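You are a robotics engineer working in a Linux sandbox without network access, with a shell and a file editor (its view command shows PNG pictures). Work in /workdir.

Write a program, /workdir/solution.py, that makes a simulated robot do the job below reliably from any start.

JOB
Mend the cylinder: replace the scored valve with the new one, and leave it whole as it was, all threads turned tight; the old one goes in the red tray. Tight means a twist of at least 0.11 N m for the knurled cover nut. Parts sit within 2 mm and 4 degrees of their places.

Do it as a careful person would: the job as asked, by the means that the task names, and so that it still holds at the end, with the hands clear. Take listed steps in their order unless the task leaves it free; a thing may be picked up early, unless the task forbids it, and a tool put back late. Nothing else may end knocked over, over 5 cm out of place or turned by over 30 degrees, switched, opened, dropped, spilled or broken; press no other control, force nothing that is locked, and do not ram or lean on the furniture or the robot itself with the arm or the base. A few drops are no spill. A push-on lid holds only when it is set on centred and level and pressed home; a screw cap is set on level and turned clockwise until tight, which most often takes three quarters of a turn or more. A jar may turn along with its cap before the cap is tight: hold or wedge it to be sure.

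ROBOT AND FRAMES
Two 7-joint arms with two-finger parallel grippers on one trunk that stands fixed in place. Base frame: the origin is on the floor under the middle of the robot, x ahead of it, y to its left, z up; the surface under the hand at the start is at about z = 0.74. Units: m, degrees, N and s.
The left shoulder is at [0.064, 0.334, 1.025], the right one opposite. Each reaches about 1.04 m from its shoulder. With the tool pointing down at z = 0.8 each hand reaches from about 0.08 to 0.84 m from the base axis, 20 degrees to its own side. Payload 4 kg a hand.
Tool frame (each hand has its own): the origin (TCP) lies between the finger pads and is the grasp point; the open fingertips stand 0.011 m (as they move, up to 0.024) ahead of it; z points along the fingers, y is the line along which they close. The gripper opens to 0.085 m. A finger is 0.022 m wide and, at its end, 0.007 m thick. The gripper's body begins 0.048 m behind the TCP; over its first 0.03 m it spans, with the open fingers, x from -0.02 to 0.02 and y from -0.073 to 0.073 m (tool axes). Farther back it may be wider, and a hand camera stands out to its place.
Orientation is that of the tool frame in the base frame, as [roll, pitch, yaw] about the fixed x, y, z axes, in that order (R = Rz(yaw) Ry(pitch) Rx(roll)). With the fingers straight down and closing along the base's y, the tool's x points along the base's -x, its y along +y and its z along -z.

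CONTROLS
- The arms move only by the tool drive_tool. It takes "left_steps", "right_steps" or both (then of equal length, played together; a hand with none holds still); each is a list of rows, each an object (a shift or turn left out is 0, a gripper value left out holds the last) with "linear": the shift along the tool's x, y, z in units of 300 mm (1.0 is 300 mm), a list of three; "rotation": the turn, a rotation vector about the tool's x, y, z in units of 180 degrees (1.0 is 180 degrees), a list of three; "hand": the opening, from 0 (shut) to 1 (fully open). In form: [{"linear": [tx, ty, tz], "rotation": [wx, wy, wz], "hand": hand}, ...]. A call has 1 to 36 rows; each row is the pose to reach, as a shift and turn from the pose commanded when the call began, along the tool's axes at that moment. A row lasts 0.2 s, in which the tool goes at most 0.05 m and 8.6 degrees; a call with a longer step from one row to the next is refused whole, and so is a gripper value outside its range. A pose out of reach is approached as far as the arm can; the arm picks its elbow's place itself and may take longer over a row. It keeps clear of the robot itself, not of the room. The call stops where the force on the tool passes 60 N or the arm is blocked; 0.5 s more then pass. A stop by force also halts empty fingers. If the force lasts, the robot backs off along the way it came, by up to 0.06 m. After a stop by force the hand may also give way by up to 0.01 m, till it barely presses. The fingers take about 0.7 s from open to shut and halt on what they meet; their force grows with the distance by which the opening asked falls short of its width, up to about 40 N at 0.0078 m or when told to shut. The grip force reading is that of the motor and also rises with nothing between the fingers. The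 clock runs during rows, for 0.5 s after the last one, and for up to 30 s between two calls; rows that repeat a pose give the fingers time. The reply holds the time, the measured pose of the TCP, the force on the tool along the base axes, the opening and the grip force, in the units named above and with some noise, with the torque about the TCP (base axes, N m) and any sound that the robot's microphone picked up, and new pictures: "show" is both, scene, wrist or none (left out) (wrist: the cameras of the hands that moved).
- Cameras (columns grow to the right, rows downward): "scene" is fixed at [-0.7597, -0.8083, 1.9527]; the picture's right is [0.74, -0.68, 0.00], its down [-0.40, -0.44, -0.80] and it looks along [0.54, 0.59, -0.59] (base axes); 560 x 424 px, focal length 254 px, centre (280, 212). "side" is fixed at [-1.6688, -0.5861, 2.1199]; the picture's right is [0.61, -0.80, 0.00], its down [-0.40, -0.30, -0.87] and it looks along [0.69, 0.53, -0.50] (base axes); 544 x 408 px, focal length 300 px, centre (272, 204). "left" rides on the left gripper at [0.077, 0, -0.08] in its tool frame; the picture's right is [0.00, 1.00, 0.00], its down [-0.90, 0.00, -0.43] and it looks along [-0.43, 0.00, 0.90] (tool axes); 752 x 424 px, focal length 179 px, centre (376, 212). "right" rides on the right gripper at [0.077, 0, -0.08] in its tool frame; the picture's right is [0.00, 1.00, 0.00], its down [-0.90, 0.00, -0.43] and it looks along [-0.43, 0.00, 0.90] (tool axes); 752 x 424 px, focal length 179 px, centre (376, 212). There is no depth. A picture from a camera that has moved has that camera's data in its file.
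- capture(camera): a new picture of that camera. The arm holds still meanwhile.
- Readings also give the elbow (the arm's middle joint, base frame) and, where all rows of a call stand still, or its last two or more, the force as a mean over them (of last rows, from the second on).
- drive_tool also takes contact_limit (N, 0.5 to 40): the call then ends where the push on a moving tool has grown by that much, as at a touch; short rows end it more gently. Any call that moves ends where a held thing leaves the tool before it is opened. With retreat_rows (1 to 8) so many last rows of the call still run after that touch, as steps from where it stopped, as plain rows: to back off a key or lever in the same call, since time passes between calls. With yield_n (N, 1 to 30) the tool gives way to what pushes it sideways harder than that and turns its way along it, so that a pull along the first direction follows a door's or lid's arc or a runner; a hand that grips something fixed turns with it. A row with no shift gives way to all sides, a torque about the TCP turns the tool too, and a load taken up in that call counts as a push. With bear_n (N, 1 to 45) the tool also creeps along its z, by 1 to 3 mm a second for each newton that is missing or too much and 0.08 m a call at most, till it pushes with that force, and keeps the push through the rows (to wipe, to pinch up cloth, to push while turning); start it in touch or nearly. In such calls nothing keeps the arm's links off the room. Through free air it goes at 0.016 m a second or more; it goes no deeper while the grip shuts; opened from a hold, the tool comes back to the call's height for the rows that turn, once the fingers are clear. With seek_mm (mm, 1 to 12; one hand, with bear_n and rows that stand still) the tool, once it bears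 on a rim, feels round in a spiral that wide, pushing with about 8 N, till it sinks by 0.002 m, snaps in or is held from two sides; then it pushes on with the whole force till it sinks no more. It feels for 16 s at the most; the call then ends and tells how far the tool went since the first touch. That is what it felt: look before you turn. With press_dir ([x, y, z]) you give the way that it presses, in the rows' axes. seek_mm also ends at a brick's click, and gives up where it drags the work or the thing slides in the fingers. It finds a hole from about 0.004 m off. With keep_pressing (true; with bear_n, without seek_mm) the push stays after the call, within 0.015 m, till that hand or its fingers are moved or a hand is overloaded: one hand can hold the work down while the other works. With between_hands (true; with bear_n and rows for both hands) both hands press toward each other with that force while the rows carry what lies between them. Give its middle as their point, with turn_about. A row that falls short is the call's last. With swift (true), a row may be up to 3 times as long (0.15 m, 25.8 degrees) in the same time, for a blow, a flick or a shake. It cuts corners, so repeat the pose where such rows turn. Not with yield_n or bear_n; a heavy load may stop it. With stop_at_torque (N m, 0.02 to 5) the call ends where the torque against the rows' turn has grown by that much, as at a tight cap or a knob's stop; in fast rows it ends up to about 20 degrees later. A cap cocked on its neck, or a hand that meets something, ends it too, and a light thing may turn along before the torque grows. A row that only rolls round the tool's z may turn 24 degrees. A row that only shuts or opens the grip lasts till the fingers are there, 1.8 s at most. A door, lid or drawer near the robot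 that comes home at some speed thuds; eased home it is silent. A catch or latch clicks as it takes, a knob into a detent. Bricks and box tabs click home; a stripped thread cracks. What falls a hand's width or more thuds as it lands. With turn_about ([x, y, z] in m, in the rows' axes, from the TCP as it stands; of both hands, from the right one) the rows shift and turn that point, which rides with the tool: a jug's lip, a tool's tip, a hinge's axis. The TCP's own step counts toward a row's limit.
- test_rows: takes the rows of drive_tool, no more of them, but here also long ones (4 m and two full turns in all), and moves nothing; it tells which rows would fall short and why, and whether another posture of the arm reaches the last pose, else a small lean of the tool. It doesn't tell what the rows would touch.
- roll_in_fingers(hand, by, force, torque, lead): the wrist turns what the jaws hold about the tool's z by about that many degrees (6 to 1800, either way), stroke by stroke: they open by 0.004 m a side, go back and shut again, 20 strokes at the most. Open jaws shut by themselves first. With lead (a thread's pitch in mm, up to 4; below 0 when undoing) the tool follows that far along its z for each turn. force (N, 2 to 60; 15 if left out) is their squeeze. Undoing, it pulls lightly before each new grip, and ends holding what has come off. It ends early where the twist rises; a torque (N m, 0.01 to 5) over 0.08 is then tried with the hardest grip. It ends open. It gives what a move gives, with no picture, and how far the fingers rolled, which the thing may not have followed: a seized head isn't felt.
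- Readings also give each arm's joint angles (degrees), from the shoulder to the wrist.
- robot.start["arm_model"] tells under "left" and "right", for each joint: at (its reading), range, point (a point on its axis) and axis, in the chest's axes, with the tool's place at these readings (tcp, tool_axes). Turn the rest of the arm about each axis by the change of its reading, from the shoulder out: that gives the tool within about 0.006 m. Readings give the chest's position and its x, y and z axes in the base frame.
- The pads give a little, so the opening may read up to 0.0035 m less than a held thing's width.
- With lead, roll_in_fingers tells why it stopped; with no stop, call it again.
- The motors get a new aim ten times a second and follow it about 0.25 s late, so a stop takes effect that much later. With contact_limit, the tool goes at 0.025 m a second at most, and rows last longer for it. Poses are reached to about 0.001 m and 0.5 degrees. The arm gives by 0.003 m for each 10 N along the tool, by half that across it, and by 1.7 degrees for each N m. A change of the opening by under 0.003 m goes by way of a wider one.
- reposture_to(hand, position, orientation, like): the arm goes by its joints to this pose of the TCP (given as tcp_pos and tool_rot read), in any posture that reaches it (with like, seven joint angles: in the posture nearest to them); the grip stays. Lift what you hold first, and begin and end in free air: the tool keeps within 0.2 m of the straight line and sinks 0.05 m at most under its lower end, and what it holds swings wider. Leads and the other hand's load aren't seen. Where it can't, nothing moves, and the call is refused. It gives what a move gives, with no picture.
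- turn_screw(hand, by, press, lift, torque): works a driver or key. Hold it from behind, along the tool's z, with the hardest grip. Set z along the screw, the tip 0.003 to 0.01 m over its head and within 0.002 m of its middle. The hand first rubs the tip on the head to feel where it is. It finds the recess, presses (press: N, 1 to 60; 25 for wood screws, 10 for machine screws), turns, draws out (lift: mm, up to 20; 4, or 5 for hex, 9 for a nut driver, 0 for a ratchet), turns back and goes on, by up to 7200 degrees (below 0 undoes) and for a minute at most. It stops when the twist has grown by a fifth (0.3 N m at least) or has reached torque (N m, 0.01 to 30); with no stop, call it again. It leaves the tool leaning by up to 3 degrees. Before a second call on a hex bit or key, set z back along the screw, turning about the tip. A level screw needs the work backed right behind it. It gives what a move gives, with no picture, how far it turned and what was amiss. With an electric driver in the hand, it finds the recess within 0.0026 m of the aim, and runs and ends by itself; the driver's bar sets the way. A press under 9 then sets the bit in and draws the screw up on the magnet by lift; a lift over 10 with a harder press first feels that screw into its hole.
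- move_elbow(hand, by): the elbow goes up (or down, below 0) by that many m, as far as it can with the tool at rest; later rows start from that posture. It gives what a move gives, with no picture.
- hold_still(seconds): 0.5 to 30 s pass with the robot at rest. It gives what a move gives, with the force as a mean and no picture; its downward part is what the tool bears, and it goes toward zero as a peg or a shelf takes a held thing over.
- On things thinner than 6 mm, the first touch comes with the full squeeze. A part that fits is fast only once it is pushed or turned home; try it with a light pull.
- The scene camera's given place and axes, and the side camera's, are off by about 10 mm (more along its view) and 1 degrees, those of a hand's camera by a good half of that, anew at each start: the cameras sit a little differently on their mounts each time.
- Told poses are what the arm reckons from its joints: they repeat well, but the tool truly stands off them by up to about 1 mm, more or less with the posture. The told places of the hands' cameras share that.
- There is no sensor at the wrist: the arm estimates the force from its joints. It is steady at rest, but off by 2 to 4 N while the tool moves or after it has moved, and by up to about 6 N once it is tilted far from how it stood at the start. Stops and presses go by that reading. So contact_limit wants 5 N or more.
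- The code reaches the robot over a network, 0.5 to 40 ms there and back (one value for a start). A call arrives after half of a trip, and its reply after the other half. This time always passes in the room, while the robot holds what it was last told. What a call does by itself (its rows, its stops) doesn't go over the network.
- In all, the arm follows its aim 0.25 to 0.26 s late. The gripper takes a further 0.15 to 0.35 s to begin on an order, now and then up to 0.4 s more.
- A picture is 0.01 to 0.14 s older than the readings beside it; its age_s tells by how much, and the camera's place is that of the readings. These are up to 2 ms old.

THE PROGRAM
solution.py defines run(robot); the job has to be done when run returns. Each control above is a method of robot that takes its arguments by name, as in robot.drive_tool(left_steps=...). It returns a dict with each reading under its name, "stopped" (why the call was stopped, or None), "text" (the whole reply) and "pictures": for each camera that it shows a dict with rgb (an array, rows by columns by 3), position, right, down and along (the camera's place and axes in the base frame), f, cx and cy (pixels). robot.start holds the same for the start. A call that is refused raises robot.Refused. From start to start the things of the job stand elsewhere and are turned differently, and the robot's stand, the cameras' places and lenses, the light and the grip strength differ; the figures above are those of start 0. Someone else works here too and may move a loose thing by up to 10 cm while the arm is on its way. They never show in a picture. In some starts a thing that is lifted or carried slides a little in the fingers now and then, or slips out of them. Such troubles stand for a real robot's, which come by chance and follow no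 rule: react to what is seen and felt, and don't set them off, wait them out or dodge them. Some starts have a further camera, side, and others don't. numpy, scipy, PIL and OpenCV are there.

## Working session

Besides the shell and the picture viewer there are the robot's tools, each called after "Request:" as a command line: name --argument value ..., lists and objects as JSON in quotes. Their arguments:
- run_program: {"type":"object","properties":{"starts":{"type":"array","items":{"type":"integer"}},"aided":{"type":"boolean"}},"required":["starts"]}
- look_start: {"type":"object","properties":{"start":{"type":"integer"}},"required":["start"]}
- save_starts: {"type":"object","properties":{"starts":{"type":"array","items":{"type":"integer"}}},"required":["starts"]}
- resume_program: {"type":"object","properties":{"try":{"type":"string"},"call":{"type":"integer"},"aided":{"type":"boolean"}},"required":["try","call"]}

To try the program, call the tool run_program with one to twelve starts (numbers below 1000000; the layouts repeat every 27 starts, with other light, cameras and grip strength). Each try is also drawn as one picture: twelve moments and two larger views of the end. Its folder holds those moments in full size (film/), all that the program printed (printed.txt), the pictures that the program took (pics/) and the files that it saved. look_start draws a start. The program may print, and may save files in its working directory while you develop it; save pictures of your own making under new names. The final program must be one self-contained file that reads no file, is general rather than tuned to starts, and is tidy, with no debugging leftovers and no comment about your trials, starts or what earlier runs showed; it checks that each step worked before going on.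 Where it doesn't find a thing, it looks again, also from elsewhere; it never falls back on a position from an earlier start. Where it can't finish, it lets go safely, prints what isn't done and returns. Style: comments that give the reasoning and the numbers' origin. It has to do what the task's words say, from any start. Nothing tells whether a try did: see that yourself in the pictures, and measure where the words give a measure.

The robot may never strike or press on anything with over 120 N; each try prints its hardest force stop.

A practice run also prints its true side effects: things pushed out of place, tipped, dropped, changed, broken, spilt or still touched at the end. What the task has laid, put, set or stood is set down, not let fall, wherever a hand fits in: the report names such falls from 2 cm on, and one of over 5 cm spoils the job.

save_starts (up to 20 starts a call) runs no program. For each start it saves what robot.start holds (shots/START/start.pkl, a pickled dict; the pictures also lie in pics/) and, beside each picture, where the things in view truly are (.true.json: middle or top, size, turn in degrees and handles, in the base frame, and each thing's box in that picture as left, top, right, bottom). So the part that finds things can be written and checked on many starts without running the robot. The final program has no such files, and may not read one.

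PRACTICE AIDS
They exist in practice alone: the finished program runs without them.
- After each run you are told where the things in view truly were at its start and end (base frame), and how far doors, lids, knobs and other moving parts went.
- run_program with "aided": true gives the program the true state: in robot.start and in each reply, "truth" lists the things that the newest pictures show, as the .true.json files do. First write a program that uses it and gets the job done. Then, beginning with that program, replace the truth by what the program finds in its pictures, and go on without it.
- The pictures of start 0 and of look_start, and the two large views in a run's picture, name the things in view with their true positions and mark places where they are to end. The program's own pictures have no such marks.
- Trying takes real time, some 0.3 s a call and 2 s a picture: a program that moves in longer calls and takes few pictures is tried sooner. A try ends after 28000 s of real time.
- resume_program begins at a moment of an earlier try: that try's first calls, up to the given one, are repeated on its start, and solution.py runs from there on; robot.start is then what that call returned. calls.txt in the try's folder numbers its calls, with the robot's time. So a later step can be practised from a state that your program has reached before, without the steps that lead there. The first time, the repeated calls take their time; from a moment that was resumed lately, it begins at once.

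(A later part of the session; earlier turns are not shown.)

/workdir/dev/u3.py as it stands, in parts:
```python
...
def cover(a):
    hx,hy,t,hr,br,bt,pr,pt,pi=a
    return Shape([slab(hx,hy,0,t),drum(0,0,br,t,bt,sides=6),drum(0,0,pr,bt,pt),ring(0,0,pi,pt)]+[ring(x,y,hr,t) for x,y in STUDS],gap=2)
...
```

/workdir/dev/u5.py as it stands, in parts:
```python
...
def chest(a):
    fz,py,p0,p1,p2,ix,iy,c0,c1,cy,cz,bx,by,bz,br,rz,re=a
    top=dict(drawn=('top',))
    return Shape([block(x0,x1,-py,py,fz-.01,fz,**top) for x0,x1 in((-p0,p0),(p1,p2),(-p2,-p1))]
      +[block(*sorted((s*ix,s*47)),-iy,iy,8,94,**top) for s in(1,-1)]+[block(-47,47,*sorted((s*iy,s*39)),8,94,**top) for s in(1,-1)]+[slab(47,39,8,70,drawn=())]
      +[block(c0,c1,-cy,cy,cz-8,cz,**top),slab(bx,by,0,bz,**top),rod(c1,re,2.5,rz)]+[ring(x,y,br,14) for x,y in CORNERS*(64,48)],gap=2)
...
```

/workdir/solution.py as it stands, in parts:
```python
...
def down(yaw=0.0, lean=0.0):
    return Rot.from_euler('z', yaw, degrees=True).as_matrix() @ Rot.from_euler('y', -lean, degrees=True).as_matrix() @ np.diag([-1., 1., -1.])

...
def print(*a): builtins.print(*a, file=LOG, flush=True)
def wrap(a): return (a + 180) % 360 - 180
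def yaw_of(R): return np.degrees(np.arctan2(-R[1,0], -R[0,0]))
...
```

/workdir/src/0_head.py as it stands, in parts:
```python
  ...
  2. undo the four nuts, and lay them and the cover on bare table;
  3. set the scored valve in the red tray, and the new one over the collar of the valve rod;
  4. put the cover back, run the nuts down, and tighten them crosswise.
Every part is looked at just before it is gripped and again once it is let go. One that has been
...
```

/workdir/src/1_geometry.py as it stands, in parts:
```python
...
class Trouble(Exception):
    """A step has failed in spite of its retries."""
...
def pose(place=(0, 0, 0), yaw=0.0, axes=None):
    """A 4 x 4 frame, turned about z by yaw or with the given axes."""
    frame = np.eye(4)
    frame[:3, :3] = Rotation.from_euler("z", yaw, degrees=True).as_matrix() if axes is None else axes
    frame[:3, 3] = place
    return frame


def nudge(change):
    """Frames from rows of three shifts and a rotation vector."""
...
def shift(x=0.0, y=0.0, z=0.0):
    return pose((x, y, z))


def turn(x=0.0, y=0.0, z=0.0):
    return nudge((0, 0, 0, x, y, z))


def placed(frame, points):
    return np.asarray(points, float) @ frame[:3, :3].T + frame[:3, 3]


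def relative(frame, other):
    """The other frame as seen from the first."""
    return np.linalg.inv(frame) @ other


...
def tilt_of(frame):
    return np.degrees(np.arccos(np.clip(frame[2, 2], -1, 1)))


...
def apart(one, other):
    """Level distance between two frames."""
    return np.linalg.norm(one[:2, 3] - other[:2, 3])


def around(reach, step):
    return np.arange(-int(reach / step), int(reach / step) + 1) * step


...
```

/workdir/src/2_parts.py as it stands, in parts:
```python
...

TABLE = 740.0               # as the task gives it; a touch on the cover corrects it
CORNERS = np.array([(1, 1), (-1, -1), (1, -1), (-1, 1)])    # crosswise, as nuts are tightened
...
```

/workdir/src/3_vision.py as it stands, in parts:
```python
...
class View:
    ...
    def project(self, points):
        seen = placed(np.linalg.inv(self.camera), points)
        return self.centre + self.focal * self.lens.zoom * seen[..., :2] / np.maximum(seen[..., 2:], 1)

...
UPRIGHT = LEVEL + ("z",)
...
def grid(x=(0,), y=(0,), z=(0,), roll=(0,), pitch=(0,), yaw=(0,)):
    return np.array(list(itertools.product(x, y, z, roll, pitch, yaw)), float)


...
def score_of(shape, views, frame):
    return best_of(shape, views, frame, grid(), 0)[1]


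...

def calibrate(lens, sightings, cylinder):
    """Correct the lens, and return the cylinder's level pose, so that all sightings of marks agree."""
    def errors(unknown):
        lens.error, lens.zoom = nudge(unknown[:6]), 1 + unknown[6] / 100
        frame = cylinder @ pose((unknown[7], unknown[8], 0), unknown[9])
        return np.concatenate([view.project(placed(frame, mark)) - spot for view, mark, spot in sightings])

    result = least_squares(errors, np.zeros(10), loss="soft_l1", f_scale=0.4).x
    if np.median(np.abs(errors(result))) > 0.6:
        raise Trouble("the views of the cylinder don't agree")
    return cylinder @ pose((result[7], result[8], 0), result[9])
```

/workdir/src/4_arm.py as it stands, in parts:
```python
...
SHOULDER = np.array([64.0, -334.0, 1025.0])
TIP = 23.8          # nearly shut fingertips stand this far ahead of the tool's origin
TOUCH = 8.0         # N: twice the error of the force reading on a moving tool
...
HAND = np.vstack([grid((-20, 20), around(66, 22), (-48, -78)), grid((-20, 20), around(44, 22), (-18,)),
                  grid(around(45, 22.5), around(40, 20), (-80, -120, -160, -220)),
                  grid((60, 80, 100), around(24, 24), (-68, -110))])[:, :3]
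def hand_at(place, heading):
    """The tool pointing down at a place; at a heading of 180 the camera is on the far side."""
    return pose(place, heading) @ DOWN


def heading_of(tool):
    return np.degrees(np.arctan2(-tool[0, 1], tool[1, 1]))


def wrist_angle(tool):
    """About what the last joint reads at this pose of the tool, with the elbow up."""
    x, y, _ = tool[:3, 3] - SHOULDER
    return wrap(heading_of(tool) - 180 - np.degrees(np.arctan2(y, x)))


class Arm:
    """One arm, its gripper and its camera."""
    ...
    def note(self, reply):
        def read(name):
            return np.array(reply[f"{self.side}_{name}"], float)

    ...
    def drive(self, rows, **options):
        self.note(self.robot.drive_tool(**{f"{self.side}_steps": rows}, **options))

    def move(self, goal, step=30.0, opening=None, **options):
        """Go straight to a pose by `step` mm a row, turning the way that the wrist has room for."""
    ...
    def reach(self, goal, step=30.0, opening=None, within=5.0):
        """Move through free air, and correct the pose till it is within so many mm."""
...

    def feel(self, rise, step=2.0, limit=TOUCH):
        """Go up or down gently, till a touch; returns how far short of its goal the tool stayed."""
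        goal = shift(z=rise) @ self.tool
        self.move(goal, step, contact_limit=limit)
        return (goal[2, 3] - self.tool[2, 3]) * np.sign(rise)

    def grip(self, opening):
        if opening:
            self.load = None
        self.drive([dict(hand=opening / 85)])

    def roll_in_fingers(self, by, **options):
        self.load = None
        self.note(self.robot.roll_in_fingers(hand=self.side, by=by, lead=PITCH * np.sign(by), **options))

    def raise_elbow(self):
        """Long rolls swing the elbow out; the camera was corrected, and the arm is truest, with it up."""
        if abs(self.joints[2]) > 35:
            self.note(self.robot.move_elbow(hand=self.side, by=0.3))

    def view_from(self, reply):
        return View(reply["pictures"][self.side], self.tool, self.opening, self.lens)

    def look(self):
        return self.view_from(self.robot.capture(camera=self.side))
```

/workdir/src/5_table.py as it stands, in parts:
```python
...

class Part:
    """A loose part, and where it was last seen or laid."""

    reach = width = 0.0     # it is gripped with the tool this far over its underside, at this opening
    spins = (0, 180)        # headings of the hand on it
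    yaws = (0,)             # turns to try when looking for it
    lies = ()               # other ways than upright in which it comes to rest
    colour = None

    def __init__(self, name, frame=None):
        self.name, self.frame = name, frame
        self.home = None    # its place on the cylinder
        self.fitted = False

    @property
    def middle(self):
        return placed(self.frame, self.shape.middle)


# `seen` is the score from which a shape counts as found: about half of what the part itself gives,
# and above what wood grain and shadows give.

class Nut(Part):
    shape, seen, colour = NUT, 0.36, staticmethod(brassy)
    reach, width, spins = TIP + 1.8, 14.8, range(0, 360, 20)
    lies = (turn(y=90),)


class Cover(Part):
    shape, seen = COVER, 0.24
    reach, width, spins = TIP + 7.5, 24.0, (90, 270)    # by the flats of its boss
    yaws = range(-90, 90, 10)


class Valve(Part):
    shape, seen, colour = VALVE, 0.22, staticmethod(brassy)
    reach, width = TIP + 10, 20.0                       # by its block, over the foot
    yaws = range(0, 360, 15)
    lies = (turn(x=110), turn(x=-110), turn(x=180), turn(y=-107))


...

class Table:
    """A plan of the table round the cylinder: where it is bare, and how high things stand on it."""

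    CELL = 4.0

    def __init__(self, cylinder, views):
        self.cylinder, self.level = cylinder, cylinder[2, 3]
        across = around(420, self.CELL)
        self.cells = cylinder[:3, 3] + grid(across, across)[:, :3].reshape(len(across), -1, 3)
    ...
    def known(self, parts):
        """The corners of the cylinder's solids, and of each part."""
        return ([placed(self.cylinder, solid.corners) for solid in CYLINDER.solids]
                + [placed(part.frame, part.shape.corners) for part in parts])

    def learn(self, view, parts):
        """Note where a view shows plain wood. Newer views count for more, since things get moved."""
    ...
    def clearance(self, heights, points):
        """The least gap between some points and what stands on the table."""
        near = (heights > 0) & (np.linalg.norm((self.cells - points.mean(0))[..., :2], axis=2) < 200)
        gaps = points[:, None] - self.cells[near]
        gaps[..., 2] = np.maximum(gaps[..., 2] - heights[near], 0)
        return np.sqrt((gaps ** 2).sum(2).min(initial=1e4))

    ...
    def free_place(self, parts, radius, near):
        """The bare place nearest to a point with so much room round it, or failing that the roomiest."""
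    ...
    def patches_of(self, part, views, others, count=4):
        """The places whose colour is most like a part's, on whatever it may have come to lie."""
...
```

```bash
cd /workdir && python - <<'E'
import re
p='src/4_arm.py'; s=open(p).read()
old=s[s.index('    def feel('):s.index('    def grip(')]
new='''    def feel(self, goal, step=2.0, limit=TOUCH):
        """Go gently to a pose, or till a touch; returns how far from it the tool stayed."""
        self.move(goal, step, contact_limit=limit)
        return np.linalg.norm(relative(self.tool, goal)[:3, 3])

'''
s=s.replace(old,new)
old=s[s.index('    def roll_in_fingers('):s.index('    def raise_elbow(')]
new='''    def screw(self, by, **options):
        """Turn a nut along its thread, clockwise above 0; returns how far the fingers rolled."""
        self.load = None
        reply = self.robot.roll_in_fingers(hand=self.side, by=by, lead=PITCH if by > 0 else -PITCH, **options)
        self.note(reply)
        return abs(reply["fingers rolled"])

'''
s=s.replace(old,new)
open(p,'w').write(s)

p='src/5_table.py'; s=open(p).read()
old=s[s.index('class Part:'):s.index('class Table:')]
new='''class Part:
    """A loose part, and where it was last seen or laid."""

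    tips = 0.0              # it is gripped with the fingertips this far over its underside,
    width = opening = 0.0   # is so wide there, and is come at with this opening
    spins = (0, 180)        # headings of the hand on it
    depth = 0.0             # how far it slides down into or on to the cylinder
    yaws = (0,)             # turns to try when looking for it
    lies = ()               # other ways than upright in which it comes to rest
    colour = None

    def __init__(self, name):
        self.name, self.frame = name, None
        self.home = None    # its place on the cylinder
        self.fitted = False

    @property
    def middle(self):
        return placed(self.frame, self.shape.middle)

    def grips(self):
        """Poses of the tool that would hold it."""
        return [self.frame @ hand_at((0, 0, self.tips + TIP), spin) for spin in self.spins]


# `seen` is the score from which a shape counts as found: about half of what the part itself gives,
# and above what wood grain and shadows give.

class Nut(Part):
    shape, seen, colour = NUT, 0.36, staticmethod(brassy)
    tips, width, opening, spins = 2.0, 15.6, 30.0, range(0, 360, 20)
    depth = NUT_TOP - COVER_TOP - THREAD
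    lies = (turn(y=90),)


class Cover(Part):
    shape, seen = COVER, 0.24
    tips, width, opening, spins = 7.5, 24.0, 42.0, (90, 270)    # by its boss
    depth = NUT_TOP - RIM
    yaws = range(-90, 90, 10)


class Valve(Part):
    shape, seen, colour = VALVE, 0.22, staticmethod(brassy)
    tips, width, opening = 10.0, 20.0, 28.0     # by its block; opened wider, the fingers don't fit the chest
    depth = RIM - CHEST_FLOOR
    yaws = range(0, 360, 15)
    lies = (turn(x=110), turn(x=-110), turn(x=180), turn(y=-107))


class ScoredValve(Valve):
    seen, colour = 0.2, staticmethod(dark)


class Tray(Part):
    shape, seen, colour = TRAY, 0.33, staticmethod(red)
    yaws = range(-90, 90, 10)


'''
s=s.replace(old,new)
open(p,'w').write(s)
E
cat > src/6_job.py <<'E'
# ---------------------------------------------------------------- the job

CARRY = 165.0       # the tool's height over the table on its way: what it holds clears the studs by 19 mm
OVERVIEW = 300.0    # from here a picture takes in the whole workplace
HOVER = 24.0        # the last look is taken this far short of a touch
TIGHT = 0.17        # N m: half as much again as the task asks, since the twist is only an estimate


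def lifted(tool, height=CARRY):
    return shift(z=max(TABLE + height - tool[2, 3], 0)) @ tool


class Job:
    def __init__(self, robot):
        self.robot = robot
        self.arm, self.idle_arm = Arm(robot, "right"), Arm(robot, "left")
        self.nuts = [Nut(f"nut {number + 1}") for number in range(len(STUDS))]
        self.cover, self.tray = Cover("the cover"), Tray("the red tray")
        self.old, self.new = ScoredValve("the scored valve"), Valve("the new valve")
        self.cylinder = self.table = None
        self.hold = None    # the held part's pose in the tool's frame

    def others(self, part=None):
        parts = [*self.nuts, self.cover, self.tray, self.old, self.new]
        return [other for other in parts if other is not part and other.frame is not None]

    # ---- getting about

    def travel(self, goal, opening=None, within=5.0):
        """Go up, across and down to a pose."""
        arm = self.arm
        if apart(arm.tool, goal) > 5 or abs(wrap(heading_of(goal) - heading_of(arm.tool))) > 10:
            if arm.tool[2, 3] < TABLE + CARRY - 5:
                arm.reach(lifted(arm.tool))
            arm.reach(lifted(goal), opening=opening)
        if within < 1:
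            arm.raise_elbow()
        arm.reach(goal, opening=opening, within=within)

    def handiest(self, tools, part):
        """Of some poses of the tool, the one that leaves the hand room and takes the least turning."""
        heights = self.table.heights(self.others(part))
        fingertips = grid((-11, 11), around(part.opening / 2 + 7, part.opening / 2 + 7), (TIP,))[:, :3]

        def cost(tool):
            gap = self.table.clearance(heights, placed(tool, np.vstack([HAND, fingertips])))
            wrist = wrist_angle(tool)
            return 60 * max(15 - gap, 0) * (not part.fitted) + 8 * max(abs(wrist) - 130, 0) + abs(wrist - self.arm.joints[6])

        return min(tools, key=cost)

    # ---- finding things

    def overview(self, frame, spots=((-20, 120), (-140, 0), (-20, -120))):
        views = []
        for spot in spots:
            self.travel(hand_at((*frame[:2, 3] + spot, TABLE + OVERVIEW), 180), within=0.9)
            views.append(self.arm.look())
        return views

    def find_cylinder(self):
        """Look for it in the right hand's reach, from the start's pose and then from others."""
        middle = pose((SHOULDER[0] + 450, SHOULDER[1] - 60, TABLE))
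        for spot in (None, (-100, 0), (-50, -180), (-50, 180)):
            views = self.overview(middle, [spot]) if spot else [self.arm.view_from(self.robot.start)]
            frame, _ = search(CYLINDER, views, middle, 300, 6, range(0, 180, 15), free=UPRIGHT, keep=12)[0]
            frame[2, 3] = TABLE
            views = self.overview(frame)
            sightings = [(view, *mark) for view in views for mark in sight_marks(view, frame)]
            self.cylinder = calibrate(self.arm.lens, sightings, frame)
            if self.cylinder is not None:
                return views, sightings
        raise Trouble("the cylinder isn't to be found")

    def measure_cylinder(self, views, sightings):
        """Close views from three sides tell the camera's error from the cylinder's place, all but the height."""
        for x, y, heading in ((50, 20, 270), (0, 0, 270), (-50, -20, 90), (0, 0, 90), (0, 0, 180)):
            self.travel(hand_at(self.cylinder[:3, 3] + (x, y, CARRY), heading), within=0.9)
            views.append(self.arm.look())
            sightings += [(views[-1], *mark) for mark in sight_marks(views[-1], self.cylinder)]
        frame = calibrate(self.arm.lens, sightings, self.cylinder)
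        if frame is None:
            raise Trouble("the views of the cylinder don't agree")
        # The height is felt on the cover, halfway between its boss and its end.
        touch = min((frame @ hand_at((32, 0, COVER_TOP + TIP), spin) for spin in (90, 270)),
                    key=lambda tool: abs(wrist_angle(tool)))
        self.travel(shift(z=HOVER) @ touch, opening=3)
        self.arm.feel(shift(z=-15) @ touch)
        if not self.arm.stopped:
            raise Trouble("the cover isn't felt where it was seen")
        frame = calibrate(self.arm.lens, sightings, shift(z=self.arm.tool[2, 3] - touch[2, 3]) @ frame)
        # Nuts and bolts look the same from both ends; the rods tell which is which.
        self.cylinder = max((frame, frame @ turn(z=180)), key=lambda each: score_of(CYLINDER, views, each))

    def survey(self):
        # The left hand starts over the workplace; it waits in front of its own shoulder.
        self.idle_arm.reach(pose((400, 250, TABLE + 360), axes=self.idle_arm.tool[:3, :3]))
        views, sightings = self.find_cylinder()
        self.measure_cylinder(views, sightings)
        for nut, stud in zip(self.nuts, STUDS):
            nut.home = self.cylinder @ shift(*stud, COVER_TOP)
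        self.cover.home = self.cylinder @ shift(z=RIM)
        self.old.home = self.new.home = self.cylinder @ shift(VALVE_SEAT, 0, CHEST_FLOOR)
        for part in (*self.nuts, self.cover, self.old):
            part.frame, part.fitted = part.home, True
        self.table = Table(self.cylinder, views)
        for part in (self.tray, self.new):
            self.find(part, views)
        for view in views:
            self.table.learn(view, self.others())

    def sight(self, part, view, guess, reach=14):
        """Whether a view shows the part near a guess; if so, its pose is noted."""
        for frame, score in search(part.shape, [view], guess, reach, 2, part.yaws):
            taken = any(apart(frame, other.frame) < 10 for other in self.others(part) if other.shape is part.shape)
            if score > part.seen and not taken:
                part.frame = frame
                return True
        return False

    def look_from_above(self, part, guess):
        heading = heading_of(self.arm.tool) if abs(self.arm.joints[6]) < 130 else 180
        if apart(guess, self.cylinder) < 200:
            # From the cylinder's side the camera would look at it past the chest.
            x, y = self.cylinder[:2, 3] - guess[:2, 3]
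            away = np.degrees(np.arctan2(y, x))
            heading = min((90, 135, 180, 225, 270), key=lambda each: 3 * max(abs(wrap(each - away)) - 90, 0)
                          + abs(wrap(each - heading)))
        self.travel(lifted(hand_at(guess[:3, 3], heading)))
        return self.sight(part, self.arm.look(), guess)

    def find(self, part, views=None):
        """Look at a loose part where it was last, and failing that all over the table."""
        if part.frame is not None and self.look_from_above(part, part.frame):
            return
        for spots in (((-20, 120), (-140, 0), (-20, -120)), ((-160, 180), (40, 0), (-160, -180))):
            views = views or self.overview(self.cylinder, spots)
            for place in self.table.patches_of(part, views, self.others(part)):
                if self.look_from_above(part, pose(place)):
                    return
            views = None
        raise Trouble(f"{part.name} isn't to be found")

    def height_error(self, part, frame):
        """How far a part is seen above a pose, its level place being known."""
        seen, _ = search(part.shape, [self.arm.look()], frame, 0, 1, heights=around(12, 0.5), free=("z",))[0]
        return seen[2, 3] - frame[2, 3]

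    # ---- picking up and setting down

    def pick(self, part):
        """Grip a part and lift it clear; False if it wasn't got hold of."""
        arm = self.arm
        if not part.fitted:
            self.find(part)
        self.hold = relative(self.handiest(part.grips(), part), part.frame)
        self.travel(self.tool_for(part.frame) @ shift(z=-HOVER), part.opening, within=0.5)
        if not part.fitted:
            if not self.sight(part, arm.look(), part.frame):
                return False
            self.hold = relative(self.handiest(part.grips(), part), part.frame)
            self.travel(self.tool_for(part.frame) @ shift(z=-HOVER), within=0.5)
        if arm.feel(self.tool_for(part.frame), 4) > 4:
            return False
        self.hold = relative(arm.tool, part.frame)
        arm.grip(0)
        if part.fitted and part in self.nuts:
            self.unscrew(part)
        # The pads give, so the opening reads up to 3.5 mm short.
        if not -4 < arm.opening - part.width < 2:
            arm.grip(part.opening)
            return False
        # Closing, the fingers centre the part between them.
        self.hold[1, 3] = 0
        arm.load, part.fitted = arm.opening, False
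        if arm.feel(shift(z=HOVER) @ arm.tool, 4, limit=20) > 5:
            raise Trouble(f"{part.name} doesn't come away")
        return True

    def tool_for(self, frame):
        """Where the tool is when the held part is at this pose."""
        return frame @ np.linalg.inv(self.hold)

    def let_go(self, part):
        self.arm.grip(part.opening)
        self.arm.reach(self.arm.tool @ shift(z=-HOVER), 8)

    def set_down(self, part, goal):
        """Lower the held part till it bears, let go, and see that it stands there."""
        frame = goal @ self.hold
        self.travel(shift(z=HOVER) @ goal)
        self.arm.feel(shift(z=-8) @ goal)
        part.frame = frame
        self.let_go(part)
        return self.sight(part, self.arm.look(), frame)

    def park(self, part):
        """Lay the held part on bare table near the cylinder, with room round it for the open fingers."""
        radius = max(part.shape.radius, part.opening / 2 + 7) + 18
        for _ in range(3):
            place = self.table.free_place(self.others(part), radius, self.cylinder[:3, 3])
            goal = self.handiest([self.tool_for(pose(place, yaw)) for yaw in range(0, 360, 15)], part)
            self.travel(lifted(goal))
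            part.frame = self.arm.tool @ self.hold
            self.table.learn(self.arm.look(), self.others())
            if self.table.clearance(self.table.heights(self.others(part)), place[None]) > radius - 10:
                break
        return self.set_down(part, goal)

    def in_tray(self, part):
        x, y, z = relative(self.tray.frame, pose(part.middle))[:3, 3]
        return abs(x) < 47 and abs(y) < 37 and z < 22

    def put_in_tray(self, part):
        self.find(self.tray)
        spots = grid((0, -20, 20), (0, -12, 12), (TRAY_FLOOR,))[:, :3]
        frames = [self.tray.frame @ pose(spot, yaw) for spot in spots[:1] for yaw in range(0, 360, 15)]
        goal = self.handiest([self.tool_for(frame) for frame in frames], part)
        return self.set_down(part, goal) and self.in_tray(part)

    def review_hold(self, part):
        """See whether the held part has slid. Of the small ones, too little shows to tell more than the height."""
        frame = self.arm.tool @ self.hold
        if part is self.cover:
            frame, _ = search(COVER, [self.arm.look()], frame, 4, 1, around(9, 3), around(10, 2), UPRIGHT)[0]
        else:
            frame = shift(z=self.height_error(part, frame)) @ frame
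        self.hold = relative(self.arm.tool, frame)

    def lower_on(self, part, seat):
        """Lower the held part on to its seat on the cylinder; True if it has gone all the way."""
        def is_down():
            return (self.arm.tool @ self.hold)[2, 3] - seat[2, 3] < 2.5

        def goal(above):
            tool = self.tool_for(seat)
            level = hand_at((0, 0, 0), heading_of(tool))
            return pose(seat[:3, 3] + (0, 0, above) - (level @ self.hold)[:3, 3]) @ level

        for _ in range(2):
            self.travel(goal(part.depth + 14), within=0.9)
            self.review_hold(part)
            self.arm.reach(goal(part.depth + 7), within=0.3)
            self.arm.feel(goal(-4))
            if not is_down():
                self.review_hold(part)
            if not is_down():
                self.arm.drive([{}] * 8, bear_n=10, seek_mm=3)
            if is_down():
                return True
        return False

    def seat(self, part):
        if not self.lower_on(part, part.home):
            self.park(part)
            return False
        part.frame, part.fitted = part.home, True
        self.let_go(part)
        part.frame = shift(z=self.height_error(part, part.home)) @ part.home
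        return abs(part.frame[2, 3] - part.home[2, 3]) < 2.5

    def deliver(self, part, put):
        """Pick a part up and put it somewhere, anew if it is dropped or doesn't end up there."""
        for _ in range(8):
            try:
                if self.pick(part) and put(part):
                    return
            except Slipped:
                print(f"{part.name} slipped from the fingers")
                self.recover(part)
        raise Trouble(f"{part.name} can't be brought to its place")

    def recover(self, part):
        part.frame = pose((*self.arm.tool[:2, 3], self.table.level))
        self.arm.reach(lifted(self.arm.tool), opening=85)
        view = self.arm.look()
        seen, score = search(part.shape, [view], shift(z=6) @ part.home, 0, 1, heights=around(8, 0.5), free=("z",))[0]
        if apart(part.frame, part.home) < 20 and score > part.seen:
            part.frame, part.fitted = seen, True
        else:
            self.sight(part, view, part.frame, 60)

    # ---- the nuts

    def unscrew(self, nut):
        # A call rolls for a minute, which is two turns or so of the thread's six.
        for _ in range(8):
            self.arm.screw(-1800, force=40)
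            if "come off" in self.arm.stopped or "hold nothing" in self.arm.stopped:
                return
        raise Trouble(f"{nut.name} doesn't come off its stud")

    def straddle(self, nut):
        """Put the open fingers round a nut on its stud, high enough not to rub on the cover once it is down."""
        grip = hand_at(nut.frame[:3, 3] + (0, 0, TIP + 4), 270)
        self.travel(shift(z=HOVER) @ grip, nut.opening, within=0.5)
        self.arm.feel(grip, 4)

    def screw_on(self, nut):
        """Set the held nut on its stud and run it down till it bears."""
        # A heading of 270 leaves the wrist room for a long first stroke.
        start = pose(nut.home[:3, 3] + (0, 0, THREAD), yaw_of(hand_at((0, 0, 0), 270) @ self.hold))
        if not self.lower_on(nut, start):
            self.park(nut)
            return False
        rolled = self.arm.screw(360)
        nut.frame, nut.fitted = shift(z=-PITCH * rolled / 360) @ start, True
        self.arm.reach(hand_at(nut.frame[:3, 3] + (0, 0, TIP + 4), heading_of(self.arm.tool)), within=0.5)
        while not self.arm.stopped and rolled < 360 * (THREAD / PITCH + 2):
            rolled += self.arm.screw(720)
        self.let_go(nut)
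        nut.frame = shift(z=self.height_error(nut, nut.home)) @ nut.home
        return abs(nut.frame[2, 3] - nut.home[2, 3]) < 2.5

    def tighten(self, nut):
        """Twist a nut till, twice running, it takes the torque without turning on."""
        nut.frame, firm = nut.home, 0
        self.straddle(nut)
        for _ in range(8):
            rolled = self.arm.screw(360, torque=TIGHT)
            firm = firm + 1 if "rose to the torque" in self.arm.stopped and rolled < 45 else 0
            if firm == 2:
                return self.let_go(nut)
        raise Trouble(f"{nut.name} doesn't take the torque")

    # ---- all of it

    def check_tray(self):
        self.find(self.tray)
        self.find(self.old)
        if not self.in_tray(self.old):
            self.deliver(self.old, self.put_in_tray)

    def steps(self):
        return [("find the cylinder, the red tray and the new valve", self.survey),
                *((f"take off {nut.name}", self.deliver, nut, self.park) for nut in self.nuts),
                ("take off the cover", self.deliver, self.cover, self.park),
                ("put the scored valve in the red tray", self.deliver, self.old, self.put_in_tray),
                ("fit the new valve", self.deliver, self.new, self.seat),
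                ("put the cover back", self.deliver, self.cover, self.seat),
                *((f"screw on {nut.name}", self.deliver, nut, self.screw_on) for nut in self.nuts),
                *((f"tighten {nut.name}", self.tighten, nut) for nut in self.nuts),
                ("see that the scored valve is still in the red tray", self.check_tray)]

    def stand_clear(self):
        self.arm.reach(lifted(self.arm.tool, OVERVIEW))


def run(robot):
    job = Job(robot)
    steps = job.steps()
    try:
        while steps:
            _, action, *arguments = steps[0]
            action(*arguments)
            steps.pop(0)
        print("Done: the new valve is fitted, the four nuts are tight, and the scored valve is in the red tray.")
    except (Trouble, robot.Refused) as trouble:
        print(f"Stopped: {trouble}. Not done: {'; '.join(step[0] for step in steps)}.")
    job.stand_clear()
E
python - <<'E'
p='/workdir/src/3_vision.py'; s=open(p).read()
old=s[s.index('def calibrate('):]
new='''def calibrate(lens, sightings, cylinder):
    """Correct the lens so that all sightings of marks agree. Returns the cylinder's pose, or None if they don't."""
    def errors(unknown):
        lens.error, lens.zoom = nudge(unknown[:6]), 1 + unknown[6] / 100
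        frame = cylinder @ pose((unknown[7], unknown[8], 0), unknown[9])
        misses = [view.project(placed(frame, mark)) - spot for view, mark, spot in sightings]
        # A faint pull toward the told camera settles what views from one side leave open.
        return np.concatenate(misses + [0.02 * unknown[:7]])

    if len(sightings) >= 12:
        result = least_squares(errors, np.zeros(10), loss="soft_l1", f_scale=0.4).x
        if np.median(np.abs(errors(result))) < 0.5:
            return cylinder @ pose((result[7], result[8], 0), result[9])
    lens.error, lens.zoom = np.eye(4), 1.0
    return None


'''
open(p,'w').write(s.replace(old,new))
E
cat > dev/spy.py <<'E'


# ================================================================ development only
import pickle, traceback, time, functools
LOG = open('log.txt', 'w')
def log(*a): print(*a, file=LOG, flush=True)
def fmt(a):
    if isinstance(a, np.ndarray) and a.shape == (4, 4): return f'<{a[0,3]:.1f} {a[1,3]:.1f} {a[2,3]:.1f} y{yaw_of(a):.1f} t{tilt_of(a):.1f}>'
    if isinstance(a, Part): return a.name
    if isinstance(a, (float, np.floating)): return f'{a:.2f}'
    if isinstance(a, View): return 'V'
    if isinstance(a, Shape): return [k for k, v in globals().items() if v is a][0]
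    if isinstance(a, (list, tuple)): return '[' + ' '.join(fmt(b) for b in a[:3]) + (f' ..{len(a)}' if len(a) > 3 else '') + ']'
    if isinstance(a, np.ndarray): return str(a.round(1).tolist())[:120]
    if callable(a): return a.__name__
    return str(a)
class Spy:
    hook = None
    def __init__(s, robot): s.robot, s.start, s.Refused, s.n, s.last, s.truth = robot, robot.start, robot.Refused, 0, robot.start, {}
    def __getattr__(s, name):
        def call(**kw):
            s.n += 1
            r = getattr(s.robot, name)(**kw)
            if name != 'capture': s.last = r
            g = lambda k: s.last['right_' + k]
            p = np.array(g('tcp_pos')) * 1000
            near = sorted((t for t in r.get('truth') or [] if 'centre' in t and any(k in t['name'] for k in ('cover', 'valve')) and 'goal' not in t['name']), key=lambda t: np.linalg.norm(np.array(t['centre']) * 1000 - p + [0, 0, 20]))
            tr = ' T ' + ' '.join(f"{t['name'].split()[0]} {(np.array(t['centre'])*1000).round(1).tolist()} {t.get('yaw')} {t.get('tilt')}" for t in near[:1]) if near else ''
            if name == 'capture':
                pic = dict(r['pictures']['right']); pic['rgb'] = cv2.imencode('.png', pic['rgb'])[1]
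                pickle.dump(dict(pic=pic, tool=JOB.arm.tool, w=JOB.arm.opening, truth=r.get('truth'), lens=(JOB.arm.lens.error, JOB.arm.lens.zoom), cyl=JOB.cylinder, hold=JOB.hold, parts={q.name: (q.frame, q.fitted) for q in JOB.others()}, stack=list(STACK)), open(f'{s.n:04d}.pkl', 'wb'))
                log(' ' * len(STACK), f'#{s.n} capture', tr)
            else:
                k = {a: (len(b) if a.endswith('steps') else b) for a, b in kw.items() if a != 'hand'}
                log(' ' * len(STACK), f'#{s.n}', name[:5], *[f'{a[:6]}={b}' for a, b in k.items()], 't', r['t'], p.round(1).tolist(), g('tool_rot'), 'F', g('contact_force'), 'Mz', g('moment')[2], 'w', round(g('gripper_width') * 1000, 1), g('gripper_force'), 'j', g('joint angles')[2], g('joint angles')[6], r.get('fingers rolled', ''), r.get('sound') or '', (r['stopped'] or '')[:110], tr)
            return r
        return call
STACK = []
def traced(f, quiet=False):
    @functools.wraps(f)
    def g(*a, **kw):
        head = f.__name__ + ' ' + ' '.join(fmt(b) for b in a if not isinstance(b, (Job, Table, Arm, Lens)))
        if not quiet: log(' ' * len(STACK), '>', head)
        STACK.append(head); t0 = time.process_time()
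        try:
            if not quiet and Spy.hook: Spy.hook(f.__name__, a)
            r = f(*a, **kw)
        finally: STACK.pop()
        if r is not None and not any(h.startswith('sight_marks') for h in STACK): log(' ' * len(STACK), '<', head if quiet else f.__name__, '=', fmt(r), f'({time.process_time() - t0:.1f}s)')
        return r
    return g
for _n, _f in list(vars(Job).items()):
    if callable(_f) and _n not in ('__init__', 'others', 'tool_for', 'steps'): setattr(Job, _n, traced(_f, _n in ('handiest', 'in_tray')))
Table.patches_of = traced(Table.patches_of, True)
search, calibrate = traced(search, True), traced(calibrate, True)
_marks = sight_marks
def sight_marks(*a): return list(_marks(*a))
sight_marks = traced(sight_marks, True)
_init = Job.__init__
def _new(self, robot):
    global JOB
    JOB = self; _init(self, robot)
Job.__init__ = _new
def state(): return dict(lens=(JOB.arm.lens.error, JOB.arm.lens.zoom), cyl=JOB.cylinder, bare=JOB.table.bare.astype(np.float16), wood=JOB.table.wood, parts={q.name: dict(vars(q)) for q in JOB.others()})
_deliver = Job.deliver
def deliver(self, *a):
    pickle.dump(state(), open(f'state{self.robot.n:04d}.st', 'wb')); return _deliver(self, *a)
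Job.deliver = deliver
_run = run
def run(robot):
    try: _run(Spy(robot))
    except Exception: print(traceback.format_exc()[-700:]); log(traceback.format_exc())
    log('cpu', time.process_time())
E
cat > dev/mk.sh <<'E'
#!/bin/sh
# usage: mk.sh [extra dev files]
cd /workdir && cat src/*.py "$@" > solution.py && python -c "import solution" && wc -l solution.py; rm -f log.txt
E
chmod +x dev/mk.sh; dev/mk.sh dev/spy.py; grep -n "fingers rolled" runs/011_start2/log.txt | head -3; grep -n "rolled" dev/e*.py | head
```

```text
1082 solution.py
47:   >> ['head pan, tilt: [-33.3, 39.5]', 'fingers rolled: -310.0', 'strokes: 2']
69:   >> ['head pan, tilt: [-33.3, 39.5]', 'fingers rolled: -290.0', 'strokes: 2']
89:   >> ['head pan, tilt: [-33.3, 39.5]', 'fingers rolled: -310.0', 'strokes: 2']
```

Request:
run_program --starts '[0,2,5]' --aided true

```text
start 0: the program ran to its end; ended at 107 s after 75 calls; force stops 0; side effects: none; picture: runs/012_start0/film.png
truly, at the start (base frame, m): new valve middle [0.555, -0.319, 0.75], turned -166.0 degrees; steam chest cover middle [0.55, -0.47, 0.847], turned -90.0 degrees; knurled cover nut middle [0.517, -0.428, 0.846], turned -90.0 degrees; knurled cover nut middle [0.584, -0.428, 0.846], turned -90.0 degrees; knurled cover nut middle [0.517, -0.511, 0.846], turned -90.0 degrees; knurled cover nut middle [0.584, -0.511, 0.846], turned -90.0 degrees; worn tray top [0.521, -0.608, 0.744], turned 180.0 degrees; red tray middle [0.521, -0.608, 0.751], turned 180.0 degrees; ashpan middle [0.531, -0.104, 0.766], turned -90.0 degrees
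truly, at the end (base frame, m): new valve middle [0.555, -0.319, 0.75], turned -166.0 degrees; steam chest cover middle [0.55, -0.47, 0.847], turned -90.0 degrees; knurled cover nut middle [0.517, -0.428, 0.846], turned -90.0 degrees; knurled cover nut middle [0.584, -0.428, 0.846], turned -90.0 degrees; knurled cover nut middle [0.517, -0.511, 0.846], turned -90.0 degrees; knurled cover nut middle [0.584, -0.511, 0.846], turned -90.0 degrees; worn tray top [0.521, -0.608, 0.744], turned 180.0 degrees; ashpan middle [0.531, -0.104, 0.766], turned -90.0 degrees; firebar middle [0.474, 0.3, 0.761], turned -90.0 degrees; firebar middle [0.496, 0.3, 0.761], turned -90.0 degrees; firebar middle [0.518, 0.3, 0.761], turned -90.0 degrees; firebar middle [0.54, 0.3, 0.761], turned -90.0 degrees; firebar middle [0.562, 0.3, 0.761], turned -90.0 degrees; firebar rest middle [0.551, 0.3, 0.752], turned -90.0 degrees; steel fire arch middle [0.666, 0.078, 0.763], turned 0.0 degrees; copper fire ring middle [0.683, -0.1, 0.752], turned -90.0 degrees
Stopped: the new valve isn't to be found. Not done: find the cylinder, the red tray and the new valve; take off nut 1; take off nut 2; take off nut 3; take off nut 4; take off the cover; put the scored valve in the red tray; fit the new valve; put the cover back; screw on nut 1; screw on nut 2; screw on nut 3; screw on nut 4; tighten nut 1; tighten nut 2; tighten nut 3; tighten nut 4; see that the scored valve is still in the red tray.

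start 2: the program ran to its end; ended at 2241 s after 391 calls; force stops 0; side effects: none; picture: runs/012_start2/film.png
truly, at the start (base frame, m): new valve middle [0.5, -0.276, 0.75], turned 70.0 degrees; steam chest cover middle [0.55, -0.47, 0.847], turned -90.0 degrees; knurled cover nut middle [0.517, -0.428, 0.846], turned -90.0 degrees; knurled cover nut middle [0.584, -0.428, 0.846], turned -90.0 degrees; knurled cover nut middle [0.517, -0.511, 0.846], turned -90.0 degrees; knurled cover nut middle [0.584, -0.511, 0.846], turned -90.0 degrees; worn tray top [0.545, -0.645, 0.744], turned -90.0 degrees; red tray middle [0.545, -0.645, 0.751], turned -90.0 degrees; ashpan middle [0.531, -0.104, 0.766], turned -90.0 degrees; steam chest leaflet middle [0.813, -0.507, 0.873], turned -74.0 degrees
truly, at the end (base frame, m): new valve middle [0.55, -0.475, 0.822], turned -90.0 degrees; steam chest cover middle [0.551, -0.469, 0.847], turned -90.0 degrees; knurled cover nut middle [0.517, -0.428, 0.846], turned -88.0 degrees; knurled cover nut middle [0.584, -0.428, 0.846], turned -31.0 degrees; knurled cover nut middle [0.517, -0.511, 0.846], turned 12.0 degrees; knurled cover nut middle [0.584, -0.511, 0.846], turned -6.0 degrees; scored valve middle [0.546, -0.65, 0.754], turned -90.0 degrees; worn tray top [0.545, -0.645, 0.744], turned -90.0 degrees; red tray middle [0.545, -0.645, 0.751], turned -90.0 degrees; firebar middle [0.474, 0.3, 0.761], turned -90.0 degrees; firebar middle [0.496, 0.3, 0.761], turned -90.0 degrees; firebar middle [0.518, 0.3, 0.761], turned -90.0 degrees; steam chest leaflet middle [0.813, -0.507, 0.873], turned -74.0 degrees; firebar middle [0.54, 0.3, 0.761], turned -90.0 degrees; firebar middle [0.562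, 0.3, 0.761], turned -90.0 degrees; firebar rest middle [0.551, 0.3, 0.752], turned -90.0 degrees
nut 3 slipped from the fingers
Done: the new valve is fitted, the four nuts are tight, and the scored valve is in the red tray.

start 5: the program ran to its end; ended at 2288 s after 380 calls; force stops 0; side effects: none; picture: runs/012_start5/film.png
truly, at the start (base frame, m): new valve middle [0.345, -0.471, 0.75], turned 156.0 degrees; steam chest cover middle [0.55, -0.47, 0.847], turned -90.0 degrees; knurled cover nut middle [0.517, -0.428, 0.846], turned -90.0 degrees; knurled cover nut middle [0.584, -0.428, 0.846], turned -90.0 degrees; knurled cover nut middle [0.517, -0.511, 0.846], turned -90.0 degrees; knurled cover nut middle [0.584, -0.511, 0.846], turned -90.0 degrees; worn tray top [0.545, -0.645, 0.744], turned -90.0 degrees; red tray middle [0.545, -0.645, 0.751], turned -90.0 degrees; ashpan middle [0.531, -0.104, 0.766], turned -90.0 degrees; steel fire arch middle [0.666, 0.078, 0.763], turned 0.0 degrees
truly, at the end (base frame, m): new valve middle [0.55, -0.476, 0.822], turned -90.0 degrees; steam chest cover middle [0.551, -0.469, 0.847], turned -90.0 degrees; knurled cover nut middle [0.517, -0.428, 0.846], turned -99.0 degrees; knurled cover nut middle [0.584, -0.428, 0.846], turned 35.0 degrees; knurled cover nut middle [0.517, -0.511, 0.846], turned -34.0 degrees; knurled cover nut middle [0.584, -0.511, 0.846], turned 88.0 degrees; scored valve middle [0.545, -0.65, 0.754], turned -89.0 degrees; worn tray top [0.545, -0.645, 0.744], turned -90.0 degrees; red tray middle [0.545, -0.645, 0.751], turned -90.0 degrees; steam chest leaflet middle [0.82, -0.596, 0.873], turned -93.0 degrees; firebar middle [0.474, 0.3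, 0.761], turned -90.0 degrees; firebar middle [0.496, 0.3, 0.761], turned -90.0 degrees; firebar middle [0.518, 0.3, 0.761], turned -90.0 degrees; firebar middle [0.54, 0.3, 0.761], turned -90.0 degrees; firebar middle [0.562, 0.3, 0.761], turned -90.0 degrees; firebar rest middle [0.551, 0.3, 0.752], turned -90.0 degrees
Done: the new valve is fitted, the four nuts are tight, and the scored valve is in the red tray.
```

```bash
cd /workdir && grep -v "> travel" runs/012_start0/log.txt | cut -c1-230 | sed -n '1,125p' | grep -v "drive right_=[0-9]* t" 
```

```text
 > survey 
  #1 drive left_s=13 t 3.2 [427.6, -458.7, 1104.0] [-180.0, 0.1, -179.9] F [0.4, -0.1, 0.1] Mz 0.03 w 85.3 0.1 j 46.5 -150.4     T knurled [517.0, -428.0, 846.0] -90.0 0
  > find_cylinder 
   < search CYLINDER [V] <514.0 -394.0 740.0 y0.0 t0.0> 300 6 range(0, 180, 15) = [[<551.1 -472.9 748.8 y90.3 t0.0> 0.39] [<508.9 -164.1 734.6 y89.5 t0.0> 0.22] [<824.7 -663.1 717.1 y162.9 t0.0> 0.21] ..12] (2.9s)
   > overview <551.1 -472.9 740.0 y90.3 t0.0>
    #5 capture  T knurled [517.0, -428.0, 846.0] -90.0 0
    #8 capture  T knurled [517.0, -511.0, 846.0] -90.0 0
    #12 capture  T knurled [517.0, -511.0, 846.0] -90.0 0
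   < overview = [V V V] (0.2s)
   < sight_marks V <551.1 -472.9 740.0 y90.3 t0.0> = [[[41.55 33.55 112.00] [420.3, 193.5]] [[-41.55 -33.55 112.00] [485.6, 147.4]] [[41.55 -33.55 112.00] [425.6, 147.3]] ..7] (0.2s)
   < sight_marks V <551.1 -472.9 740.0 y90.3 t0.0> = [[[41.55 33.55 112.00] [336.1, 104.0]] [[-41.55 -33.55 112.00] [406.4, 32.3]] [[41.55 -33.55 112.00] [330.3, 32.4]] ..6] (0.1s)
   < sight_marks V <551.1 -472.9 740.0 y90.3 t0.0> = [[[41.55 33.55 112.00] [265.8, 194.0]] [[-41.55 -33.55 112.00] [313.4, 148.7]] [[41.55 -33.55 112.00] [252.7, 148.3]] ..7] (0.2s)
   < calibrate [[V [41.55 33.55 112.00] [420.3, 193.5]] [V [-41.55 -33.55 112.00] [485.6, 147.4]] [V [41.55 -33.55 112.00] [425.6, 147.3]] ..20] <551.1 -472.9 740.0 y90.3 t0.0> = <546.6 -464.7 740.0 y90.0 t0.0> (0.0s)
  < find_cylinder = [[V V V] [[V [41.55 33.55 112.00] [420.3, 193.5]] [V [-41.55 -33.55 112.00] [485.6, 147.4]] [V [41.55 -33.55 112.00] [425.6, 147.3]] ..20]] (3.6s)
  > measure_cylinder [V V V] [[V [41.55 33.55 112.00] [420.3, 193.5]] [V [-41.55 -33.55 112.00] [485.6, 147.4]] [V [41.55 -33.55 112.00] [425.6, 147.3]] ..20]
   #15 capture  T knurled [584.0, -428.0, 846.0] -90.0 0
   < sight_marks V <546.6 -464.7 740.0 y90.0 t0.0> = [[[41.55 33.55 112.00] [269.1, 214.4]] [[-41.55 -33.55 112.00] [358.5, 288.9]] [[41.55 -33.55 112.00] [353.8, 214.3]] ..6] (0.2s)
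   #18 capture  T steam [550.0, -470.0, 847.0] -90.0 0
   < sight_marks V <546.6 -464.7 740.0 y90.0 t0.0> = [[[41.55 33.55 112.00] [329.3, 189.6]] [[-41.55 -33.55 112.00] [410.4, 273.8]] [[41.55 -33.55 112.00] [420.3, 190.0]] ..6] (0.1s)
    #21 move_ by=0.3 t 37.4 [497.4, -484.9, 905.3] [180.0, -0.2, -90.2] F [0.5, -0.1, -0.2] Mz 0.01 w 85.3 0.0 j 17.0 -61.7     T knurled [517.0, -511.0, 846.0] -90.0 0
   #25 capture  T knurled [517.0, -511.0, 846.0] -90.0 0
   < sight_marks V <546.6 -464.7 740.0 y90.0 t0.0> = [[[41.55 33.55 112.00] [351.7, 281.9]] [[-41.55 -33.55 112.00] [258.1, 203.5]] [[-41.55 33.55 112.00] [344.4, 203.2]] ..6] (0.2s)
   #28 capture  T steam [550.0, -470.0, 847.0] -90.0 0
   < sight_marks V <546.6 -464.7 740.0 y90.0 t0.0> = [[[41.55 33.55 112.00] [402.8, 266.8]] [[-41.55 -33.55 112.00] [316.1, 178.8]] [[41.55 -33.55 112.00] [329.9, 267.3]] ..6] (0.2s)
   #32 capture  T steam [550.0, -470.0, 847.0] -90.0 0
   < sight_marks V <546.6 -464.7 740.0 y90.0 t0.0> = [[[41.55 33.55 112.00] [331.0, 260.5]] [[-41.55 -33.55 112.00] [432.5, 188.5]] [[41.55 -33.55 112.00] [320.2, 189.8]] ..6] (0.2s)
   < calibrate [[V [41.55 33.55 112.00] [420.3, 193.5]] [V [-41.55 -33.55 112.00] [485.6, 147.4]] [V [41.55 -33.55 112.00] [425.6, 147.3]] ..50] <546.6 -464.7 740.0 y90.0 t0.0> = <550.5 -468.6 740.0 y90.1 t0.0> (0.1s)
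   #35 drive right_=22 contac=8.0 t 56.1 [550.5, -436.8, 864.0] [-179.7, 0.1, 0.2] F [-0.4, -0.8, 1.5] Mz -0.05 w 2.4 0.1 j -7.4 8.4   stopped in row 16 (right hand): the force on the tool changed by as much as was asked; the comm
   < calibrate [[V [41.55 33.55 112.00] [420.3, 193.5]] [V [-41.55 -33.55 112.00] [485.6, 147.4]] [V [41.55 -33.55 112.00] [425.6, 147.3]] ..50] <550.5 -468.6 740.2 y90.1 t0.0> = <550.5 -468.6 740.2 y90.1 t0.0> (0.1s)
  > find the red tray [V V V ..8]
   < patches_of the red tray [V V V ..8] [nut 1 nut 2 nut 3 ..6] = [[518.5, -612.6, 740.2]] (0.1s)
   > look_from_above the red tray <518.5 -612.6 740.2 y0.0 t0.0>
    #39 capture  T knurled [517.0, -511.0, 846.0] -90.0 0
    > sight the red tray V <518.5 -612.6 740.2 y0.0 t0.0>
     < search TRAY [V] <518.5 -612.6 740.2 y0.0 t0.0> 14 2 range(-90, 90, 10) = [[<521.5 -606.4 740.2 y-0.2 t0.0> 0.65] [<522.8 -608.6 740.2 y-4.5 t0.0> 0.51] [<523.9 -609.1 740.2 y4.5 t0.0> 0.44] ..6] (0.1s)
    < sight = True (0.1s)
   < look_from_above = True (0.2s)
  > find the new valve [V V V ..8]
   < patches_of the new valve [V V V ..8] [nut 1 nut 2 nut 3 ..7] = [[258.5, -128.6, 740.2], [378.5, -48.6, 740.2], [370.5, -160.6, 740.2], [422.5, -164.6, 740.2]] (0.1s)
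   > look_from_above the new valve <258.5 -128.6 740.2 y0.0 t0.0>
    #42 capture  T new [555.0, -319.0, 750.0] -166.0 0
    > sight the new valve V <258.5 -128.6 740.2 y0.0 t0.0>
     < search VALVE [V] <258.5 -128.6 740.2 y0.0 t0.0> 14 2 range(0, 360, 15) = [[<252.4 -115.1 740.2 y-91.4 t0.0> 0.08] [<252.0 -121.5 740.2 y85.7 t0.0> 0.08] [<252.2 -120.5 740.2 y-95.2 t0.0> 0.08] ..6] (0.1s)
    < sight = False (0.1s)
   < look_from_above = False (0.2s)
   > look_from_above the new valve <378.5 -48.6 740.2 y0.0 t0.0>
    #45 capture  T new [555.0, -319.0, 750.0] -166.0 0
    > sight the new valve V <378.5 -48.6 740.2 y0.0 t0.0>
     < search VALVE [V] <378.5 -48.6 740.2 y0.0 t0.0> 14 2 range(0, 360, 15) = [[<367.8 -69.4 740.2 y161.6 t0.0> 0.12] [<384.2 -45.1 740.2 y-171.7 t0.0> 0.12] [<365.0 -66.5 740.2 y157.6 t0.0> 0.11] ..6] (0.1s)
    < sight = False (0.1s)
   < look_from_above = False (0.2s)
   > look_from_above the new valve <370.5 -160.6 740.2 y0.0 t0.0>
    #48 capture  T new [555.0, -319.0, 750.0] -166.0 0
    > sight the new valve V <370.5 -160.6 740.2 y0.0 t0.0>
     < search VALVE [V] <370.5 -160.6 740.2 y0.0 t0.0> 14 2 range(0, 360, 15) = [[<373.8 -172.6 740.2 y82.3 t0.0> 0.06] [<386.0 -175.1 740.2 y-161.6 t0.0> 0.06] [<360.0 -173.1 740.2 y176.1 t0.0> 0.06] ..6] (0.1s)
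    < sight = False (0.1s)
   < look_from_above = False (0.2s)
   > look_from_above the new valve <422.5 -164.6 740.2 y0.0 t0.0>
    #51 capture  T new [555.0, -319.0, 750.0] -166.0 0
    > sight the new valve V <422.5 -164.6 740.2 y0.0 t0.0>
     < search VALVE [V] <422.5 -164.6 740.2 y0.0 t0.0> 14 2 range(0, 360, 15) = [[<418.4 -171.7 740.2 y-93.1 t0.0> 0.07] [<418.4 -172.6 740.2 y86.4 t0.0> 0.07] [<418.2 -176.9 740.2 y-93.8 t0.0> 0.07] ..6] (0.1s)
    < sight = False (0.1s)
   < look_from_above = False (0.2s)
   > overview <550.5 -468.6 740.2 y-89.9 t0.0> [[-160 180] [40 0] [-160 -180]]
    #55 capture  T knurled [517.0, -428.0, 846.0] -90.0 0
    #59 capture  T steam [550.0, -470.0, 847.0] -90.0 0
    #62 capture  T knurled [517.0, -511.0, 846.0] -90.0 0
   < overview = [V V V] (0.2s)
   < patches_of the new valve [V V V] [nut 1 nut 2 nut 3 ..7] = [[258.5, -128.6, 740.2], [318.5, -136.6, 740.2], [374.5, -144.6, 740.2], [378.5, -48.6, 740.2]] (0.0s)
   > look_from_above the new valve <258.5 -128.6 740.2 y0.0 t0.0>
    #65 capture  T new [555.0, -319.0, 750.0] -166.0 0
    > sight the new valve V <258.5 -128.6 740.2 y0.0 t0.0>
     < search VALVE [V] <258.5 -128.6 740.2 y0.0 t0.0> 14 2 range(0, 360, 15) = [[<252.3 -111.7 740.2 y-93.1 t0.0> 0.08] [<252.0 -120.4 740.2 y-98.8 t0.0> 0.08] [<252.4 -111.9 740.2 y90.0 t0.0> 0.08] ..6] (0.1s)
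    < sight = False (0.1s)
   < look_from_above = False (0.2s)
   > look_from_above the new valve <318.5 -136.6 740.2 y0.0 t0.0>
    #68 capture  T new [555.0, -319.0, 750.0] -166.0 0
    > sight the new valve V <318.5 -136.6 740.2 y0.0 t0.0>
```

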